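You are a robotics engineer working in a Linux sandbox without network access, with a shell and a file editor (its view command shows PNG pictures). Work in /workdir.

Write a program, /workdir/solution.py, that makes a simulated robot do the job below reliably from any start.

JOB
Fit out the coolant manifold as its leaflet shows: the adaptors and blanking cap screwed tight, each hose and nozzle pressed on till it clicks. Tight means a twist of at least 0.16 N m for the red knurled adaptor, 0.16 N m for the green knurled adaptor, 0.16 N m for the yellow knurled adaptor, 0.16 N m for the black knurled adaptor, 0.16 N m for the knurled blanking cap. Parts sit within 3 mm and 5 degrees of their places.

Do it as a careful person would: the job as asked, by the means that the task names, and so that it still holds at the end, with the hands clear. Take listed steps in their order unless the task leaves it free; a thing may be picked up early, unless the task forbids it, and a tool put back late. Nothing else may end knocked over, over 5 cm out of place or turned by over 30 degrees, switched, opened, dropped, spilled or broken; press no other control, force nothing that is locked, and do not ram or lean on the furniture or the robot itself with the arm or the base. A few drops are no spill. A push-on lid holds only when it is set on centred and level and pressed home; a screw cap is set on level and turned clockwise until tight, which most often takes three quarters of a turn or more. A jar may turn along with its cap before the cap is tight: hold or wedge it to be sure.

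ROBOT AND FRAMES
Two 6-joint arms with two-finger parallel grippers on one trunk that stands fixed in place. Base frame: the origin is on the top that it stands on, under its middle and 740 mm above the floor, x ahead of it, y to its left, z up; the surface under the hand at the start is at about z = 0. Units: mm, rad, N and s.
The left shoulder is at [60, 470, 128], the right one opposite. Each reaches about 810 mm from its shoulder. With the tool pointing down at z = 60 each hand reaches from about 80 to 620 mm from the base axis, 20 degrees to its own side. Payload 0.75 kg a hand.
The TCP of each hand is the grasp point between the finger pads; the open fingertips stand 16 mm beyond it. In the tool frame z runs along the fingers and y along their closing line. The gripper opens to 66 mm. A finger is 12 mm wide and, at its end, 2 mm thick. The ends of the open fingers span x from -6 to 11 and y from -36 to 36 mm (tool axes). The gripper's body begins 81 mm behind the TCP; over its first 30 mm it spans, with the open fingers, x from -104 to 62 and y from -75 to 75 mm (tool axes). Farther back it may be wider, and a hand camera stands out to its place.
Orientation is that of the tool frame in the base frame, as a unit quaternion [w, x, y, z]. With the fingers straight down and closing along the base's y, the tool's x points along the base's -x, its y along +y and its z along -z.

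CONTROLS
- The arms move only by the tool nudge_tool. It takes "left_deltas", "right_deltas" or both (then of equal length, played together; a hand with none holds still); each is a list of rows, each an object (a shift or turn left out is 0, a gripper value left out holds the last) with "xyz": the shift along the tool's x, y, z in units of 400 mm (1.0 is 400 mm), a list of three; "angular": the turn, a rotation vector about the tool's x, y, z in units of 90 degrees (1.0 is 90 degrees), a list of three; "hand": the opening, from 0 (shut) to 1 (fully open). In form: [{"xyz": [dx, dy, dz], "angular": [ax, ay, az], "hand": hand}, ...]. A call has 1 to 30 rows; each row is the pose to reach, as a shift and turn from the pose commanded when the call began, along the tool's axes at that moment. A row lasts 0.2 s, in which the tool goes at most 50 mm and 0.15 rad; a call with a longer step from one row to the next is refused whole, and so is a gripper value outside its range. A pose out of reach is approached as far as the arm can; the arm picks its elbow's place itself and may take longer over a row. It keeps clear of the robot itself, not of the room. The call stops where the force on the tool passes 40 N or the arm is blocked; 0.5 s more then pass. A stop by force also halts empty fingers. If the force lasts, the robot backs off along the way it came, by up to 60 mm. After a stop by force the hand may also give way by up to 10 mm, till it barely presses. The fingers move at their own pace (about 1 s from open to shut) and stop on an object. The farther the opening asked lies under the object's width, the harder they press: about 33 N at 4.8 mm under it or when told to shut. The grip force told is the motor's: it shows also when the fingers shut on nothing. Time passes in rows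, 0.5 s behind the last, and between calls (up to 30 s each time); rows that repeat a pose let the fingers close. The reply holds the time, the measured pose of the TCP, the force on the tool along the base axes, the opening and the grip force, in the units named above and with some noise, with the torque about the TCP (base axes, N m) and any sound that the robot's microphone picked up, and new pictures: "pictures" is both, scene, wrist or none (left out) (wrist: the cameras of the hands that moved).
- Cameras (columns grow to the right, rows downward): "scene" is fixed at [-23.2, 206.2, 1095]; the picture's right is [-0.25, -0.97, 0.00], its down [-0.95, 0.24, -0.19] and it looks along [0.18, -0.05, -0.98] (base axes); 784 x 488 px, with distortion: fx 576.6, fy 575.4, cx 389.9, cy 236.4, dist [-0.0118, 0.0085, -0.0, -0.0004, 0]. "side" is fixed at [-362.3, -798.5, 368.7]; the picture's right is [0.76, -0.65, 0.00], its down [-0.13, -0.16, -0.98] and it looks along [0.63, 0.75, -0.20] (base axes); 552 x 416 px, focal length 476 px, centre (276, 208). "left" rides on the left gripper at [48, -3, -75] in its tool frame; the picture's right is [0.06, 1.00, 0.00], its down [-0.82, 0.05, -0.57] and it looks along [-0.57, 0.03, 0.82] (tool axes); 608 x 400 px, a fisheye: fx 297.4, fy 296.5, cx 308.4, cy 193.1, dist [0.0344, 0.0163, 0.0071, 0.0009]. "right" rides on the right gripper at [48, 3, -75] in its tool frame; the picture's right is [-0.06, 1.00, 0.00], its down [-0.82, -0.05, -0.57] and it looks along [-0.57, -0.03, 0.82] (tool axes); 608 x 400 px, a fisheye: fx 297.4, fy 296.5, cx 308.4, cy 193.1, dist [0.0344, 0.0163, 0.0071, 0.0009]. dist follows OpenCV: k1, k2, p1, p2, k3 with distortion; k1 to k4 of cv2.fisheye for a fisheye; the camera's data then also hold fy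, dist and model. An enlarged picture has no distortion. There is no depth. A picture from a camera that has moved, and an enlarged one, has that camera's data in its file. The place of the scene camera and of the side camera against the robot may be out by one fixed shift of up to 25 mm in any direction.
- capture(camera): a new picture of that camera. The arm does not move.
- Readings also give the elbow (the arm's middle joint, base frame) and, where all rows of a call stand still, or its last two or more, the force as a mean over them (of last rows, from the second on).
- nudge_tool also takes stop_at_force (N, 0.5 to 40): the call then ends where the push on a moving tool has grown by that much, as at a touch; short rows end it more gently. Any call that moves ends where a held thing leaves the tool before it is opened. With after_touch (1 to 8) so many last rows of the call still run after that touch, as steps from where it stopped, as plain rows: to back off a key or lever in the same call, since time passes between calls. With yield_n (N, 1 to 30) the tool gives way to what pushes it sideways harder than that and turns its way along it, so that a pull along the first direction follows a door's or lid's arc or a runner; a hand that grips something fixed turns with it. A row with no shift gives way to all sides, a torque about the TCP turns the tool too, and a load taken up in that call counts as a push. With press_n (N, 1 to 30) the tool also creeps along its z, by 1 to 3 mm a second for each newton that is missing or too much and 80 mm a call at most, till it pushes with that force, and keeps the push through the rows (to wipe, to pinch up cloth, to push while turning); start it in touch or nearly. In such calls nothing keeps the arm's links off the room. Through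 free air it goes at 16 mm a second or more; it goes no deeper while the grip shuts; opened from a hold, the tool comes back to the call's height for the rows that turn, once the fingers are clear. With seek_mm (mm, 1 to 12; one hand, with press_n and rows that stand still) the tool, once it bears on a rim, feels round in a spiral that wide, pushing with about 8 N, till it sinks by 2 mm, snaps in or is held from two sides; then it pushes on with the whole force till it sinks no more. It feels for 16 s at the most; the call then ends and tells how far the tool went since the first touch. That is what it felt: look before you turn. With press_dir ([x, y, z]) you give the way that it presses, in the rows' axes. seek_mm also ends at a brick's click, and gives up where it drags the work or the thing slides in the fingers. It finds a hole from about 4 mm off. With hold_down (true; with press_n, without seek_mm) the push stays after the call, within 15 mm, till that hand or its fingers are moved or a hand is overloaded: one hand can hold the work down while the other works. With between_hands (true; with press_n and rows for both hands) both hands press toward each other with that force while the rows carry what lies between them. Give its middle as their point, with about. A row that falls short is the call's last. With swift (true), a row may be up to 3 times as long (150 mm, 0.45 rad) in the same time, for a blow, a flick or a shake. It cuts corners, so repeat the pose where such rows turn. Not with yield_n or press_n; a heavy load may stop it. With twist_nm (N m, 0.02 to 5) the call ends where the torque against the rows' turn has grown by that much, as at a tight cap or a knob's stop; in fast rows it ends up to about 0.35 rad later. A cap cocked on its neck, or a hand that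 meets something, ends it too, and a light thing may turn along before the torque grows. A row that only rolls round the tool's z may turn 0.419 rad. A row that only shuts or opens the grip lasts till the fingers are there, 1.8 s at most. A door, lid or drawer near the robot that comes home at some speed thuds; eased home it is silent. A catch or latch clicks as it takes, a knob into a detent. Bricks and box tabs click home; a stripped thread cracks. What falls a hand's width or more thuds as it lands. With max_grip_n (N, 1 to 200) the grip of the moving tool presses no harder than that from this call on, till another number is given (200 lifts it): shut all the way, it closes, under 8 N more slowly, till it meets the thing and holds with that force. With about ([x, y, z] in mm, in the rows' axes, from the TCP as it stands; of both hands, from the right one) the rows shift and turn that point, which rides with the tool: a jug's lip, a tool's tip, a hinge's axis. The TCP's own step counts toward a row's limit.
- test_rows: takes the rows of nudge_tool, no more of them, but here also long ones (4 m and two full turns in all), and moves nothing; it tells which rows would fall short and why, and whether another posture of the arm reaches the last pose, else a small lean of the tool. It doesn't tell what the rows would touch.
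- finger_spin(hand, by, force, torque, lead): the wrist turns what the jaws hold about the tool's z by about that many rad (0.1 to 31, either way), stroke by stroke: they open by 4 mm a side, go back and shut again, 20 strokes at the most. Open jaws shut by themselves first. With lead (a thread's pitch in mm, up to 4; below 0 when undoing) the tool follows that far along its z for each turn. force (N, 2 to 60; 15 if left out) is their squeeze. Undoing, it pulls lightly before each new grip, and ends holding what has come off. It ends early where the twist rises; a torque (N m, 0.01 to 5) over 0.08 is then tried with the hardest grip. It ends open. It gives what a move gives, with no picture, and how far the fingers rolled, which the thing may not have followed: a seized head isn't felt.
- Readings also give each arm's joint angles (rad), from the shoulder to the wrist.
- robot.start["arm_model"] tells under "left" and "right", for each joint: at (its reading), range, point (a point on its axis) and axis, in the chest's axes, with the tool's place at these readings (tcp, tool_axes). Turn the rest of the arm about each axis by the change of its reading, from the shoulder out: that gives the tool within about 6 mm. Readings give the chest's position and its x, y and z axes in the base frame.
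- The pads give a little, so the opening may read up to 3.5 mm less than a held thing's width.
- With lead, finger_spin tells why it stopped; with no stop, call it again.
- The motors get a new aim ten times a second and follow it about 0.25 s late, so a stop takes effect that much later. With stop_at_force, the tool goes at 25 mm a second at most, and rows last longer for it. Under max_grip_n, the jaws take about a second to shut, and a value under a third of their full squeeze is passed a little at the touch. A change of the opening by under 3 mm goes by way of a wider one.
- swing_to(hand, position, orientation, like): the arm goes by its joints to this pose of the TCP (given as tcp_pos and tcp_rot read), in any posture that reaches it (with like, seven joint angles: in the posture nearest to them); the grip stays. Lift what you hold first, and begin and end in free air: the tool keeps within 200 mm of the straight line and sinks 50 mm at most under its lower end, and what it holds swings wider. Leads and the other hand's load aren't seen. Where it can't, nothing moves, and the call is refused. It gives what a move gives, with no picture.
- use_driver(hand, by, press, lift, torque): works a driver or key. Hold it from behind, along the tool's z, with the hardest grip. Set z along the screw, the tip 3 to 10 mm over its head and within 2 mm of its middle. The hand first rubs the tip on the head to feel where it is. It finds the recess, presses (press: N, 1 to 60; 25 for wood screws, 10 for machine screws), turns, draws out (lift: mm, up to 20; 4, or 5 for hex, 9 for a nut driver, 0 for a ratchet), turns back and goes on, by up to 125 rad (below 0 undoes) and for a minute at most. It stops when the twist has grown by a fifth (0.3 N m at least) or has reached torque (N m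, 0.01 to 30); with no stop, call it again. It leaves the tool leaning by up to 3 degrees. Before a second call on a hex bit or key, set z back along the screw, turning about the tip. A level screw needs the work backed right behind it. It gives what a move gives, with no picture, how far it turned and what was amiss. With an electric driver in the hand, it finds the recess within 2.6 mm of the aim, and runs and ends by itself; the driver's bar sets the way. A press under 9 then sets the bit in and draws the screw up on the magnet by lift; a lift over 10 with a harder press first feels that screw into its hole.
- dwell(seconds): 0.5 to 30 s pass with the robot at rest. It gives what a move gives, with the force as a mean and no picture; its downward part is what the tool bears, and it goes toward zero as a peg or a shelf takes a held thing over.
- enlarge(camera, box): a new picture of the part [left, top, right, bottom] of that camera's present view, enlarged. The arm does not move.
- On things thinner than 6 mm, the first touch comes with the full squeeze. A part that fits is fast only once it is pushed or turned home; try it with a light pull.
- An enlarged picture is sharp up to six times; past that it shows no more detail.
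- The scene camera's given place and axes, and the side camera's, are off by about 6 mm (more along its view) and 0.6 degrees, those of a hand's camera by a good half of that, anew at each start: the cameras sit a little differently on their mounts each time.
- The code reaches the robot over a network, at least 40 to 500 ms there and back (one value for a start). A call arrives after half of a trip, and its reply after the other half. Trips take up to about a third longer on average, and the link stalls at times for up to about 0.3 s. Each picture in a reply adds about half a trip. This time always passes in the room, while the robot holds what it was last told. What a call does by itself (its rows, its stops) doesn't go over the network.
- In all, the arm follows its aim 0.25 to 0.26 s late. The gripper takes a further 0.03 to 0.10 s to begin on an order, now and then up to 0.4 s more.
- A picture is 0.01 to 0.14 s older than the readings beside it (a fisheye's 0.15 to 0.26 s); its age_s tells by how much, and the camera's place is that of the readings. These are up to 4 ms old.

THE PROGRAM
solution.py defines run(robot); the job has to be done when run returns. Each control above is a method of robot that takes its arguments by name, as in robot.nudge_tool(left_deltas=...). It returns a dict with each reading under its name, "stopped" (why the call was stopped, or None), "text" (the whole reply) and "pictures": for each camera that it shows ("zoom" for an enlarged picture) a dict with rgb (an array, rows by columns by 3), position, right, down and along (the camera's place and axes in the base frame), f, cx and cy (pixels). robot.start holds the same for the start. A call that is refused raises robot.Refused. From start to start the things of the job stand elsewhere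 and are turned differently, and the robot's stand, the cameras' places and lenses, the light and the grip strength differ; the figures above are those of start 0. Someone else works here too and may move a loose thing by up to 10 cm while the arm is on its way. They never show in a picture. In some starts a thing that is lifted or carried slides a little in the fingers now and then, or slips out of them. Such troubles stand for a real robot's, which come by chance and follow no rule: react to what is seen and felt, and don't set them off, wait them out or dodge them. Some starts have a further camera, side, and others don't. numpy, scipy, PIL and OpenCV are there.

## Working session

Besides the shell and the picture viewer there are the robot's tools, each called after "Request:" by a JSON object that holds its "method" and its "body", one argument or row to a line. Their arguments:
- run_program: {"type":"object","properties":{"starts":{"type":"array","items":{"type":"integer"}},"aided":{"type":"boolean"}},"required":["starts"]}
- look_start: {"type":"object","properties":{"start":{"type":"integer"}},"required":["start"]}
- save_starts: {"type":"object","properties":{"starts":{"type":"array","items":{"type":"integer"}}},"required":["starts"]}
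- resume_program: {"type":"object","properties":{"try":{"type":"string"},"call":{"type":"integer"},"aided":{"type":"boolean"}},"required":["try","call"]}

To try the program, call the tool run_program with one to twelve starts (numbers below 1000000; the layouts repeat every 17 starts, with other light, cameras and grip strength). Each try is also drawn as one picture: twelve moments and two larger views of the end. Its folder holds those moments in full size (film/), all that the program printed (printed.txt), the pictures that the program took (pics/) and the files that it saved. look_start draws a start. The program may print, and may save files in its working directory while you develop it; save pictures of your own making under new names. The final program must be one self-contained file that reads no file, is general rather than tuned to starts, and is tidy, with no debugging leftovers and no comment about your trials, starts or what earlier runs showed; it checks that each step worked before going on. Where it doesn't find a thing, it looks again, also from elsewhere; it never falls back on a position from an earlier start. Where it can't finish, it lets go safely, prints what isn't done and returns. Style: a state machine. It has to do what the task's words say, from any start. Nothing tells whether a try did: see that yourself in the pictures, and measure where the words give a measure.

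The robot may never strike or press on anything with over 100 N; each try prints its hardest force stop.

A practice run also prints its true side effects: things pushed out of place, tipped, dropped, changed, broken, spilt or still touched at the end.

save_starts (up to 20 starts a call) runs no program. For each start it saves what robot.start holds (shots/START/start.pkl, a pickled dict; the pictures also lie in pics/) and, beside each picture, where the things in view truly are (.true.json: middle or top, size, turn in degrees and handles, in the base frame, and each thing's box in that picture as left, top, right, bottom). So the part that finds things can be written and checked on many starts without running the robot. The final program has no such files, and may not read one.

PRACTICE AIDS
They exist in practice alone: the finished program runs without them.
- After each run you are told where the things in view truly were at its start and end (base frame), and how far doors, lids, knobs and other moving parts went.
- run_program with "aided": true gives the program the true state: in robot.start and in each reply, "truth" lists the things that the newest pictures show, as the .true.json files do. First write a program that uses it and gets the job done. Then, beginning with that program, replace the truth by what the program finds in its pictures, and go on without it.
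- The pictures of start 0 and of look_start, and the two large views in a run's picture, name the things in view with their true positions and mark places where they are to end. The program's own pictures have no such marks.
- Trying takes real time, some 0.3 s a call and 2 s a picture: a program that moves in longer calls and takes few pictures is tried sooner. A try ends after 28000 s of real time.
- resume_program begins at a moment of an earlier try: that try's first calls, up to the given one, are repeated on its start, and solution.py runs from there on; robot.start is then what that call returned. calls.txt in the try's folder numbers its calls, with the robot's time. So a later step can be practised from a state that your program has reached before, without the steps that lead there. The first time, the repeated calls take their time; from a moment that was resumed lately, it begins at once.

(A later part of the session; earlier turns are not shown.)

```bash
cd /workdir && ls && ls dev src && cat src/10_geometry.py src/20_shapes.py
```

```text
dev
pics
runs
shots
solution.py
src
start0
v
dev:
__pycache__
an1.py
an2.py
an3.py
an4.py
an5.py
an6.py
an7.py
an8.py
base.py
build.sh
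collect.py
e1.py
e2.py
e3.py
e4.py
kin.py
mech.py
mont.py
off.py
sol.py
vis0.py

src:
10_geometry.py
20_shapes.py
30_model.py
40_arm.py
50_bench.py
"""Fit out the coolant manifold as its leaflet shows.

The program keeps a model of the bench that it fits to every picture it takes.
The same fit calibrates the cameras and the arms' joint readings.  A state machine
then takes the parts in the leaflet's order: it finds each one, stands it up or
hands it over by way of the bench where that is needed, fits it and checks it.

Units are mm, rad and N, in the base frame unless a name says otherwise.
"""
import itertools

import cv2
import numpy as np
from scipy.spatial.transform import Rotation

X, Y, Z = np.eye(3)
DEG = np.pi / 180


# ---------------------------------------------------------------- geometry

def vec(*values):
    return np.array(values, float)


def unit(v):
    return v / np.maximum(np.linalg.norm(v, axis=-1, keepdims=True), 1e-12)


def turn(rotvec):
    return cv2.Rodrigues(np.asarray(rotvec, float))[0]


def rotvec(matrix):
    return Rotation.from_matrix(matrix).as_rotvec()


def angle(a, b):
    return np.arctan2(np.linalg.norm(np.cross(a, b)), np.dot(a, b))


def align(a, b):
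    """The smallest rotation that takes direction a to direction b."""
    axis = np.cross(a, b)
    if np.linalg.norm(axis) < 1e-9:
        axis = np.cross(a, X if abs(a[0]) < 0.9 else Y)
    return turn(unit(axis) * angle(a, b))


def skew(v):
    return np.array([[0, -v[2], v[1]], [v[2], 0, -v[0]], [-v[1], v[0], 0]])


def heading(yaw):
    return vec(np.cos(yaw), np.sin(yaw), 0)


def wrap(a):
    return (a + np.pi) % (2 * np.pi) - np.pi


def ramp(value, zero, one):
    return np.clip((value - zero) / (one - zero), 0, 1)


def circle(radius, spacing):
    count = int(2 * np.pi * radius / spacing) + 4
    return np.arange(count) * 2 * np.pi / count


def grid(*axes):
    return np.stack(np.meshgrid(*axes, indexing="ij"), -1).reshape(-1, len(axes)).astype(float)


class Pose:
    """A rigid placement: origin p and axes R."""

    def __init__(self, p, R=np.eye(3)):
        self.p, self.R = np.array(p, float), R

    def __matmul__(self, other):
        return Pose(self.p + self.R @ other.p, self.R @ other.R)

    @property
    def axis(self):
        return self.R[:, 2]

    def inverse(self):
        return Pose(-self.R.T @ self.p, self.R.T)

    def apply(self, points):
        return points @ self.R.T + self.p

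    def local(self, points):
        return (points - self.p) @ self.R

    def shifted(self, shift):
        return Pose(self.p + shift, self.R)

    def moved(self, twist):
        """Shifted by twist[:3] and turned about its own origin by twist[3:]."""
        return Pose(self.p + twist[:3], turn(twist[3:]) @ self.R)


def tool_down(p, yaw, pitch=0.0):
    """Fingers down, the camera looking towards yaw; pitch swings the fingers that way."""
    return Pose(p, turn(Z * yaw) @ turn(Y * (np.pi - pitch)))
# ---------------------------------------------------------------- shapes

class Colour:
    """A surface colour: its Lab contrast against the bench, and whether that can change sign."""

    def __init__(self, contrast, either_way=False, hue_width=25):
        self.contrast, self.hue_width = vec(*contrast), hue_width * DEG
        self.probe = np.append(self.contrast / (0.5 * self.contrast @ self.contrast), either_way)

    def likeness(self, lab):
        """How far (0 to 1) white-balanced Lab pixels look like this colour."""
        light, chroma = lab[..., 0], np.hypot(lab[..., 1], lab[..., 2])
        if self.contrast[0] < 0:
            return ramp(light, 34, 24) * ramp(chroma, 11, 6)
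        if self.contrast[0] > 0:
            return ramp(light, 58, 70) * ramp(chroma, 9, 5)
        hue = np.arctan2(lab[..., 2], lab[..., 1]) - np.arctan2(self.contrast[2], self.contrast[1])
        full = np.linalg.norm(self.contrast)
        return (ramp(abs(wrap(hue)), self.hue_width, 0.6 * self.hue_width)
                * ramp(chroma, 0.35 * full, 0.7 * full))


RED = Colour((0, 40, 26), hue_width=15)
GREEN = Colour((0, -32, 20))
YELLOW = Colour((0, 1, 52), hue_width=15)
ORANGE = Colour((0, 42, 50), hue_width=13)
BLUE = Colour((0, 10, -46))
BRASS = Colour((0, 4, 36))
BEIGE = Colour((0, -4, 14))
BROWN = Colour((0, 11, 24), hue_width=18)
BLACK = Colour((-28, 0, 0))
WHITE = Colour((18, 0, 0), either_way=True)
SILVER = Colour((10, 0, 0), either_way=True)
PAPER = Colour((25, 0, 0))


def line_edges(lines, eye, spacing):
    """Points, normals and colour probes along straight edges (start, end, outward, probe)."""
    rows = [np.zeros((0, 10))]
    for start, end, outward, probe in lines:
        count = int(np.linalg.norm(end - start) / spacing) + 1
        points = start + np.outer((np.arange(count) + 0.5) / count, end - start)
        normals = unit(np.cross(points - eye, end - start))
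        normals *= np.sign(normals @ outward)[:, None]
        rows.append(np.hstack([points, normals, np.tile(probe, (count, 1))]))
    return np.vstack(rows)


class Lathe:
    """A solid of revolution about z, given by its (z, radius) profile from the foot up."""
    spacing = 1.5

    def __init__(self, profile, colour=None, bore=0.0):
        self.z, self.r = np.array(profile, float).T
        self.colour, self.bore, self.outlines = colour, bore, {}
        self.height, self.radius = float(self.z[-1]), float(self.r.max())
        self.middle = Z * self.height / 2
        self.size = np.hypot(self.height / 2, self.radius)
        levels = np.linspace(4, self.height - 4, int(self.height / 6) + 1)
        self.spheres = np.outer(levels, Z), self.radius_at(levels)
        around = np.array([heading(a) for a in np.arange(10) * np.pi / 5])
        self.skin = np.vstack([around * self.radius_at(z) + Z * z for z in
                               np.linspace(0, self.height, int(self.height / 9) + 2)])

    def radius_at(self, z):
        return np.interp(z, self.z, self.r)

    def distance(self, points):
        z = points[..., 2]
        side = np.hypot(points[..., 0], points[..., 1]) - self.radius_at(z)
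        end = np.maximum(-z, z - self.height)
        return np.hypot(np.maximum(side, 0), np.maximum(end, 0)) + np.minimum(np.maximum(side, end), 0)

    def depth(self, axis):
        """How far the solid reaches below its foot's centre when its axis points along axis."""
        return np.max(self.r * np.hypot(axis[0], axis[1]) - self.z * axis[2])

    def edges(self, eye):
        sight = eye - self.middle
        key = round(angle(sight, Z) / (3 * DEG) - 0.5), round(4 * np.log(np.linalg.norm(sight)))
        if key not in self.outlines:
            slant = (key[0] + 0.5) * 3 * DEG
            self.outlines[key] = self.outline(
                self.middle + np.exp(key[1] / 4) * vec(np.sin(slant), 0, np.cos(slant)))
        spin = Pose(np.zeros(3), turn(Z * np.arctan2(eye[1], eye[0])))
        return transform_edges(self.outlines[key], spin)

    def outline(self, eye):
        """The silhouette and the mouth of the bore, from an eye in the x-z plane."""
        z, r = np.r_[0, self.z, self.height], np.r_[0, self.r, 0]
        length = np.hypot(np.diff(z), np.diff(r))
        out, up = np.diff(z) / length, -np.diff(r) / length
        rows = []
        for i in range(1, len(length)):
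            facing = out[i] * r[i] - up[i] * (eye[2] - z[i])
            if abs(facing) < abs(out[i] * eye[0]):
                count = int(length[i] / self.spacing) + 1
                rows += [(z[i] + t * (z[i + 1] - z[i]), r[i] + t * (r[i + 1] - r[i]),
                          side * np.arccos(facing / (out[i] * eye[0])), out[i], up[i])
                         for t in (np.arange(count) + 0.5) / count for side in (-1, 1)]
            if out[i - 1] * up[i] > up[i - 1] * out[i]:
                for a in circle(r[i], self.spacing):
                    below, above = (out[k] * (eye[0] * np.cos(a) - r[i]) + up[k] * (eye[2] - z[i])
                                    for k in (i - 1, i))
                    if below * above < 0:
                        w = below / (below - above)
                        rows.append((z[i], r[i], a, out[i - 1] + w * (out[i] - out[i - 1]),
                                     up[i - 1] + w * (up[i] - up[i - 1])))
        z, r, a, out, up = np.array(rows).T
        points = np.stack([r * np.cos(a), r * np.sin(a), z], 1)
        normals = unit(np.stack([out * np.cos(a), out * np.sin(a), up], 1))
        rays = (points + 0.35 * normals)[:, None] + unit(points - eye)[:, None] * np.arange(-60, 60, 0.7)[:, None]
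        edges = np.hstack([points, normals, np.tile(self.colour.probe, (len(points), 1))])
        edges = edges[(self.distance(rays) > 0).all(1)]
        if self.bore and eye[2] - self.height > eye[0]:
            radial = np.array([heading(a) for a in circle(self.bore, self.spacing)])
            points = radial * self.bore + Z * self.height
            normals = unit(np.cross(points - eye, np.cross(radial, Z)))
            normals *= -np.sign((normals * radial).sum(1))[:, None]
            edges = np.vstack([edges, np.hstack([points, normals, np.tile(self.colour.probe, (len(points), 1))])])
        return edges


class Block:
    """A box standing on its origin; pictures are matched to its outline, or on bare metal to its top face."""
    spacing = 6.0

    def __init__(self, half_x, half_y, height, colour=None):
        self.half, self.colour, self.height = vec(half_x, half_y, height / 2), colour, height
        self.middle, self.size = Z * height / 2, np.linalg.norm(self.half)

    def distance(self, points):
        gap = abs(points - self.middle) - self.half
        return np.linalg.norm(np.maximum(gap, 0), axis=-1) + np.minimum(gap.max(-1), 0)

    def hides(self, eye, points):
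        with np.errstate(divide="ignore", invalid="ignore"):
            cuts = [(self.middle + side * self.half - eye) / (points - eye) for side in (-1, 1)]
        enter, leave = np.minimum(*cuts).max(-1), np.maximum(*cuts).min(-1)
        return (enter < leave) & (enter > 0) & (enter < 1 - 2 / np.linalg.norm(points - eye, axis=-1))

    def edges(self, eye):
        lines = []
        for out, along in ((X, Y), (-X, Y), (Y, X), (-Y, X)):
            level = -Z if eye @ out > self.half @ abs(out) and not self.colour.probe[3] else Z
            ends = [self.middle + self.half * (out + level + side * along) for side in (-1, 1)]
            lines.append((*ends, out + 0.5 * level, self.colour.probe))
        return line_edges(lines, eye, self.spacing)


class Label:
    """A colour patch on the face of the manifold that looks towards -x."""
    spacing, middle, size = 2.0, np.zeros(3), 16.0

    def __init__(self, colour):
        self.colour = colour

    def edges(self, eye):
        half = vec(0, 12, 11)
        lines = [(half * (out - along), half * (out + along), out, self.colour.probe)
                 for out, along in ((Z, Y), (-Z, Y), (Y, Z), (-Y, Z))]
        return line_edges(lines if unit(eye)[0] < -0.25 else [], eye, self.spacing)


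class OpenFingers:
    """The edges of the fully open fingers that the hand's camera sees against the bench."""
    spacing, middle, size, colour = 2.0, np.zeros(3), 40.0, BLACK

    @classmethod
    def edges(cls, eye):
        near_tip, far_tip, far_root = vec(7.57, 32.85, 16.17), vec(-1.4, 32.65, 15.58), vec(-22.6, 38.3, -46.1)
        back_tip, back_root = vec(8.6, 33.6, 15.7), vec(14.2, 45.1, -11.6)
        lines = [(near_tip, far_tip, -Y), (far_tip, far_root, -Y), (back_tip, back_root, Y)]
        return line_edges([(a * flip, b * flip, out * flip, BLACK.probe) for a, b, out in lines
                           for flip in (vec(1, 1, 1), vec(1, -1, 1))], eye, cls.spacing)


def transform_edges(edges, pose):
    return np.hstack([pose.apply(edges[:, :3]), edges[:, 3:6] @ pose.R.T, edges[:, 6:]])


def ball(centre, start, end):
    return [(z, np.sqrt(7.33 ** 2 - (z - centre) ** 2)) for z in np.linspace(start, end, 6)]


def adaptor(colour):
    return Lathe([(0, 13), (16.5, 13), (18, 11.5), (18.01, 8.3), (20.5, 5)] + ball(25.9, 21, 31), colour,
                 bore=0 if colour is BLACK else 4)


def hose(links):
    profile = []
    for z in np.arange(links) * HOSE_LINK:
        profile += [(z + (z > 0), 10.75), (z + 8.4, 10.75), (z + 11.3, 9.5), (z + HOSE_LINK, 4.6)]
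    return Lathe(profile + ball(z + 20.6, z + 18.3, z + 25.5), BLUE, bore=4)


def nozzle(colour, spout, bore):
    return Lathe([(0, 10.75), (14, 10.75)] + spout, colour, bore)


HOSE_LINK = 17.55
SHAPES = {
    "red adaptor": adaptor(RED),
    "green adaptor": adaptor(GREEN),
    "yellow adaptor": adaptor(YELLOW),
    "black adaptor": adaptor(BLACK),
    "blanking cap": Lathe([(0, 13), (17, 13), (18, 12)], SILVER),
    "longest hose": hose(5),
    "long hose": hose(4),
    "medium hose": hose(3),
    "short hose": hose(2),
    "cone nozzle": nozzle(ORANGE, [(36, 3.2)], 0),
    "needle nozzle": nozzle(BLACK, [(24, 2.4), (50, 1.7)], 0),
    "flare nozzle": nozzle(YELLOW, [(19.5, 6.9), (36, 14)], 12),
    "stub nozzle": nozzle(WHITE, [(24, 6.9)], 5.2),
}

# The leaflet: for each port, from the manifold's +y end, its label and its parts from the bottom up.
LEAFLET = [
    (RED, ["red adaptor", "longest hose", "cone nozzle"]),
    (GREEN, ["green adaptor", "medium hose", "needle nozzle"]),
    (None, ["blanking cap"]),
    (YELLOW, ["yellow adaptor", "short hose", "flare nozzle"]),
    (BLACK, ["black adaptor", "long hose", "stub nozzle"]),
]
PORT_PITCH = 54.0
MANIFOLD = Block(20, 135, 35, SILVER)
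PORT = Lathe([(0, 9.4), (7.5, 9.4), (7.51, 5.5), (17.5, 5.5)], BRASS)
BOARD = Block(120, 57.5, 12, BEIGE)
WHEEL_BOARD = Block(125, 80, 12, BROWN)
CAMERA_POST = Lathe([(0, 50), (40, 50), (41, 40), (90, 36), (400, 20)])
```

```bash
cd /workdir && cat src/30_model.py
```

```text
# ---------------------------------------------------------------- the model of the bench

class Estimate:
    """The unknown corrections to all frames, with their covariance."""

    def __init__(self):
        self.x, self.cov = np.zeros(0), np.zeros((0, 0))

    def reserve(self, sigma):
        block = slice(len(self.x), len(self.x) + len(sigma))
        self.x, self.cov = np.pad(self.x, (0, len(sigma))), np.pad(self.cov, (0, len(sigma)))
        self.loosen(block, sigma)
        return block

    def loosen(self, block, sigma):
        self.cov[block, block] += np.diag(np.square(sigma))

    def fade(self, block, keep, sigma):
        """Keep only a share of what is known about a block; the rest returns to 0 +- sigma."""
        self.x[block] *= keep
        self.cov[block] *= keep
        self.cov[:, block] *= keep
        self.loosen(block, np.sqrt(1 - keep ** 2) * sigma)


def spread(shift, degrees):
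    """Standard deviations of a pose: mm along, and degrees about, each axis."""
    return np.r_[np.broadcast_to(shift, 3), np.broadcast_to(degrees, 3) * DEG]


def twist_map(point):
    """Takes a twist about the base origin to the motion of a point and its rotation."""
    return np.block([[np.eye(3), -skew(point)], [np.zeros((3, 3)), np.eye(3)]])


class Frame:
    """A pose on top of a parent frame, corrected by six unknowns in the parent's axes."""

    def __init__(self, estimate, base, sigma, parent=None):
        self.estimate, self.base, self.parent = estimate, base, parent
        self.block = estimate.reserve(sigma)

    def place(self, base, sigma, parent=None):
        self.base, self.parent = base, parent
        self.estimate.fade(self.block, 0, sigma)

    @property
    def local(self):
        return self.base.moved(self.estimate.x[self.block])

    @property
    def pose(self):
        return self.parent.pose @ self.local if self.parent else self.local

    def jacobian(self):
        """The frame's twist about the base origin for a change in each unknown."""
        if self.parent:
            jacobian, axes = self.parent.jacobian(), self.parent.pose.R
        else:
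            jacobian, axes = np.zeros((6, len(self.estimate.x))), np.eye(3)
        jacobian[:, self.block] = twist_map(-self.pose.p) @ np.kron(np.eye(2), axes)
        return jacobian


class Thing(Frame):
    """A frame with a shape."""

    def __init__(self, estimate, shape, base, sigma, parent=None):
        super().__init__(estimate, base, sigma, parent)
        self.shape = shape

    @property
    def middle(self):
        return self.pose.apply(self.shape.middle)


class Part(Thing):
    """One of the thirteen parts; its status is 'lost', 'loose', 'held' or 'fitted'."""

    def __init__(self, estimate, name, level):
        super().__init__(estimate, SHAPES[name], Pose(np.zeros(3)), np.zeros(6))
        self.name, self.level, self.status = name, level, "lost"
        self.carrier, self.tries = None, 0


# ---------------------------------------------------------------- pictures

def balanced_lab(rgb):
    """Lab pixels, scaled so that the bench is a middle grey."""
    image = cv2.GaussianBlur(rgb.astype(np.float32) / 255, (0, 0), 0.7)
    some, grey = image[::4, ::4].reshape(-1, 3), np.full(3, 0.5, np.float32)
    for limit in (0.2, 0.08):
        level = some / grey
        plain = (np.ptp(level, axis=1) < limit * level[:, 1]) & (abs(level[:, 1] - 1) < 0.45)
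        if plain.sum() > 100:
            grey = np.median(some[plain], axis=0)
    return cv2.cvtColor(np.clip(image * (0.5 / grey), 0, 1), cv2.COLOR_RGB2LAB)


def camera_pose(shot):
    u, _, v = np.linalg.svd(np.stack([shot["right"], shot["down"], shot["along"]], 1))
    return Pose(shot["position"], u @ v)


class Lens:
    """The projection of a pinhole, distorted or fisheye camera."""

    def __init__(self, shot):
        self.focal, self.centre = vec(shot["f"], shot.get("fy", shot["f"])), vec(shot["cx"], shot["cy"])
        k = shot.get("dist", np.zeros(5))
        if shot.get("model") == "fisheye":
            self.angles = t = np.linspace(0, 1.6, 800)
            self.radii = t * np.polyval([k[3], k[2], k[1], k[0], 1], t * t)
        else:
            self.angles = np.linspace(0, 1.1, 4000)
            t = np.tan(self.angles)
            self.radii = t * np.polyval([k[4], k[1], k[0], 1], t * t)

    def project(self, points):
        off = np.maximum(np.hypot(points[..., 0], points[..., 1]), 1e-9)
        radius = np.interp(np.arctan2(off, points[..., 2]), self.angles, self.radii, right=99)
        return self.centre + self.focal * points[..., :2] * (radius / off)[..., None]

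    def rays(self, pixels):
        flat = (pixels - self.centre) / self.focal
        slant = np.interp(np.linalg.norm(flat, axis=-1), self.radii, self.angles)[..., None]
        return np.concatenate([unit(flat) * np.sin(slant), np.cos(slant)], -1)


def sample(image, pixels):
    flat = np.ascontiguousarray(pixels, np.float32).reshape(len(pixels), -1, 2)
    values = cv2.remap(image, flat, None, cv2.INTER_LINEAR, borderMode=cv2.BORDER_REPLICATE)
    return values.reshape(pixels.shape[:-1] + image.shape[2:])


def top_view(shots):
    """Scene pictures redrawn as one picture from the same place, looking straight down."""
    eye, scale = vec(*shots[0]["position"]), 1.4
    view = {"position": eye, "right": -Y, "down": -X, "along": -Z, "f": scale * eye[2],
            "cx": scale * (490 - eye[1]), "cy": scale * (680 - eye[0])}
    rows, columns = np.mgrid[:int(700 * scale), :int(1040 * scale)]
    bench = np.stack([680 - rows / scale, 490 - columns / scale, 0 * rows], -1)
    total, weights = 0, 0
    for shot in shots:
        pixels = Lens(shot).project(camera_pose(shot).local(bench))
        margin = np.minimum(pixels, np.array(shot["rgb"].shape[1::-1]) - 1 - pixels).min(-1)
        weight = (ramp(margin, 0, 20) * shot["f"] ** 4)[..., None].astype(np.float32)
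        total, weights = total + weight * sample(shot["rgb"], pixels), weights + weight
    return dict(view, rgb=total / np.maximum(weights, 1e-6), blank=weights[..., 0] == 0)


class Picture:
    """A picture with the camera's estimated pose and what stood in its way."""

    def __init__(self, shot, camera, arm=None):
        self.lab, self.lens, self.camera, self.arm = balanced_lab(shot["rgb"]), Lens(shot), camera, arm
        shown = np.pad(~shot.get("blank", np.zeros(self.lab.shape[:2], bool))[1:-1, 1:-1], 1)
        self.shown = cv2.erode(shown.astype(np.uint8), np.ones((9, 9)))
        self.pose, self.robot_spheres, self.plan = camera.pose, [], None
        if arm:
            self.reading, self.opening = arm.joints.reading, arm.opening
        self.spheres, self.blocks = [], []

    def project(self, points):
        return self.lens.project(self.pose.local(points))

    def put_in_view(self, things):
        self.spheres = self.robot_spheres + [
            (thing, thing.pose.apply(thing.shape.spheres[0]), thing.shape.spheres[1])
            for thing in things if isinstance(thing.shape, Lathe)]
        self.blocks = [(thing, thing.pose) for thing in things if isinstance(thing.shape, Block)]

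    def sees(self, points, owner=None):
        """Which points are in the picture with nothing but their owner before them."""
        column, row = np.clip(self.project(points), 0, np.array(self.shown.shape[::-1]) - 1).astype(int).T
        free = self.shown[row, column] > 0
        if not free.any() or (owner and owner.shape is OpenFingers):
            return free
        eye = self.pose.p
        reach = np.linalg.norm(points - eye, axis=1)
        rays = (points - eye) / reach[:, None]
        others = [s for s in self.spheres if s[0] is not owner]
        if others:
            centres, radii = np.vstack([s[1] for s in others]) - eye, np.concatenate([s[2] for s in others])
            along = rays @ centres.T
            hit = ((centres ** 2).sum(1) - along ** 2 < (radii + 1) ** 2) & (along > 0)
            free &= ~(hit & (along < reach[:, None] + 0.3 * radii)).any(1)
        for thing, pose in self.blocks:
            if thing is not owner:
                free &= ~thing.shape.hides(pose.local(eye), pose.local(points))
        if self.arm:
            mount, steps = self.camera.local, np.arange(20, 115, 4.0)
            path = mount.p + (rays @ self.pose.R @ mount.R.T)[:, None] * steps[:, None]
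            free &= ~(inside_fingers(path, self.opening) & (steps < reach[:, None])).any(1)
        return free


class Sighting:
    """The outline of one shape as one picture should show it."""

    def __init__(self, picture, shape, pose, owner=None):
        self.picture, self.shape, self.middle = picture, shape, pose.apply(shape.middle)
        edges = transform_edges(shape.edges(pose.local(picture.pose.p)), pose)
        self.whole = len(edges)
        edges = edges[picture.sees(edges[:, :3], owner)] if len(edges) else edges
        self.points, self.normals, self.probes = edges[:, :3], edges[:, 3:6], edges[:, 6:]
        self.pixels = picture.project(self.points)
        step = 10 * (picture.project(self.points + 0.1 * self.normals) - self.pixels)
        self.across = unit(step)
        self.scale = np.median(np.linalg.norm(step, axis=1)) if len(edges) else 0.0

    def __bool__(self):
        return bool(len(self.points) >= 6 and self.scale > 0.45)

    def contrast(self, pixels, half_width, some=slice(None)):
        """The colour step across the outline, were its points at these pixels; about 1 at a true edge."""
        across, probes = half_width * self.across[some, None], self.probes[some, None]
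        step = sample(self.picture.lab, pixels - across) - sample(self.picture.lab, pixels + across)
        value = (step * probes[..., :3]).sum(-1)
        return np.where(probes[..., 3] > 0, abs(value), value)

    def scores(self, shifts, half_width):
        """How well the outline fits when shifted by each of these pixel offsets."""
        some = slice(None, None, len(self.points) // 40 + 1)
        return np.clip(self.contrast(self.pixels[some, None] + shifts, half_width, some), -0.3, 1).mean(0)

    def find_edges(self, reach):
        """For each point, the pixel offset to the best edge near it, and how far to trust that."""
        offsets = np.linspace(-2.5, 2.5, 41) * reach
        value = self.contrast(self.pixels[:, None] + self.across[:, None] * offsets[:, None], 1.0)
        peak = np.pad((value[:, 1:-1] >= value[:, 2:]) & (value[:, 1:-1] > value[:, :-2]), ((0, 0), (1, 1)))
        value = np.minimum(value, 1.5) * peak
        best = (value * np.exp(-0.2 * (offsets / reach) ** 2)).argmax(1)
        strength = ramp(value[np.arange(len(best)), best], 0.15, 0.5)
        return offsets[best], strength / (1 + (offsets[best] / reach) ** 4)

    def equations(self, offsets, trust, noise):
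        """Normal equations for the shape's twist against the camera, with blur and model error taken out."""
        lever = np.cross(self.points - self.middle, self.normals)
        rows = np.hstack([self.normals, lever, self.normals, lever, np.ones((len(lever), 1))])
        weight = trust * min(1, self.shape.spacing * self.scale / 3) * (self.scale / noise) ** 2
        h, b = rows.T * weight @ rows, rows.T * weight @ (offsets / self.scale)
        slack = 0.1 + 0.25 * noise / self.scale
        h[6:, 6:] += np.diag(np.r_[[slack] * 3, [slack / self.shape.size] * 3, 2 * slack] ** -2)
        share = np.linalg.solve(h[6:, 6:], h[6:, :6]).T
        about = twist_map(self.middle)
        return about.T @ (h[:6, :6] - share @ h[6:, :6]) @ about, about.T @ (b[:6] - share @ b[6:])

    def support(self):
        """The share of the visible outline that the picture confirms."""
        return self.find_edges(1.2)[1].mean()


def absorb(estimate, picture, things):
    """Correct the estimate so that the things' outlines fit the picture."""
    prior, prior_cov = estimate.x.copy(), estimate.cov.copy()

    def sightings():
        picture.pose, own = picture.camera.pose, picture.camera.jacobian()
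        picture.put_in_view(things)
        found = [(thing, Sighting(picture, thing.shape, thing.pose, thing)) for thing in things if thing.shape.colour]
        return [(thing, seen, thing.jacobian() - own) for thing, seen in found if seen]

    def solve(measured):
        h, b = np.zeros_like(prior_cov), np.zeros_like(prior)
        for motion, (h_twist, b_twist) in measured:
            h += motion.T @ h_twist @ motion
            b += motion.T @ b_twist
        gain = np.linalg.inv(np.eye(len(b)) + prior_cov @ h)
        estimate.x += gain @ (prior_cov @ b - (estimate.x - prior))
        estimate.cov = gain @ prior_cov
        estimate.cov = (estimate.cov + estimate.cov.T) / 2

    for _ in range(3):
        small = [entry for entry in sightings() if entry[1].shape.size < 60]
        doubts = [pixel_doubt(seen, motion @ estimate.cov @ motion.T) for _, seen, motion in small]
        if max(doubts, default=0) < 2:
            break
        solve([(motion, seen.equations(seen.across @ shift, np.ones(len(seen.points)), 5.0))
               for (_, seen, motion), shift in zip(small, search(picture, small, doubts)) if shift is not None])
    for reach in (3, 2, 1.5, 1, 1):
        solve([(motion, seen.equations(*seen.find_edges(reach), 0.6 * reach)) for _, seen, motion in sightings()])
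    picture.pose = picture.camera.pose
    picture.put_in_view(things)


def pixel_doubt(seen, cov):
    sight = unit(seen.middle - seen.picture.pose.p)
    sideways = (np.eye(3) - np.outer(sight, sight)) @ twist_map(seen.middle)[:3]
    return seen.scale * np.sqrt(max(np.linalg.eigvalsh(sideways @ cov @ sideways.T)[-1], 0))


def search(picture, entries, doubts):
    """Where each outline is in the picture, as a pixel shift; things on the bench shift together."""
    on_bench = [not (picture.arm and thing.parent is picture.arm.tool) for thing, _, _ in entries]
    bench_doubts = [doubt for doubt, flag in zip(doubts, on_bench) if flag]
    common = np.zeros(2)
    if bench_doubts and min(bench_doubts) > 5:
        steps = np.arange(-27, 28) * 3.0
        shifts, votes = grid(steps, steps), 0
        for (_, seen, _), flag in zip(entries, on_bench):
            if flag:
                scores = seen.scores(shifts, 2.5).reshape(len(steps), -1).astype(np.float32)
                best_near = cv2.GaussianBlur(cv2.dilate(scores, np.ones((7, 7))), (0, 0), 1.5)
                votes = votes + np.sqrt(len(seen.points)) * best_near.ravel() ** 2
        common = shifts[np.argmax(votes * np.exp(-0.02 * (shifts ** 2).sum(1) / np.median(bench_doubts) ** 2))]
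        doubts = [min(doubt, 6) if flag else doubt for doubt, flag in zip(doubts, on_bench)]
    found = []
    for (_, seen, _), doubt, flag in zip(entries, doubts, on_bench):
        steps = np.linspace(-1, 1, 25) * min(3 * doubt + 3, 42)
        shifts = grid(steps, steps)
        scores = seen.scores(shifts + flag * common, max(1.5, steps[1] - steps[0]))
        best = np.argmax(scores * np.exp(-0.3 * (shifts ** 2).sum(1) / steps[0] ** 2))
        found.append(shifts[best] + flag * common if scores[best] > 0.5 else None)
    return found
```

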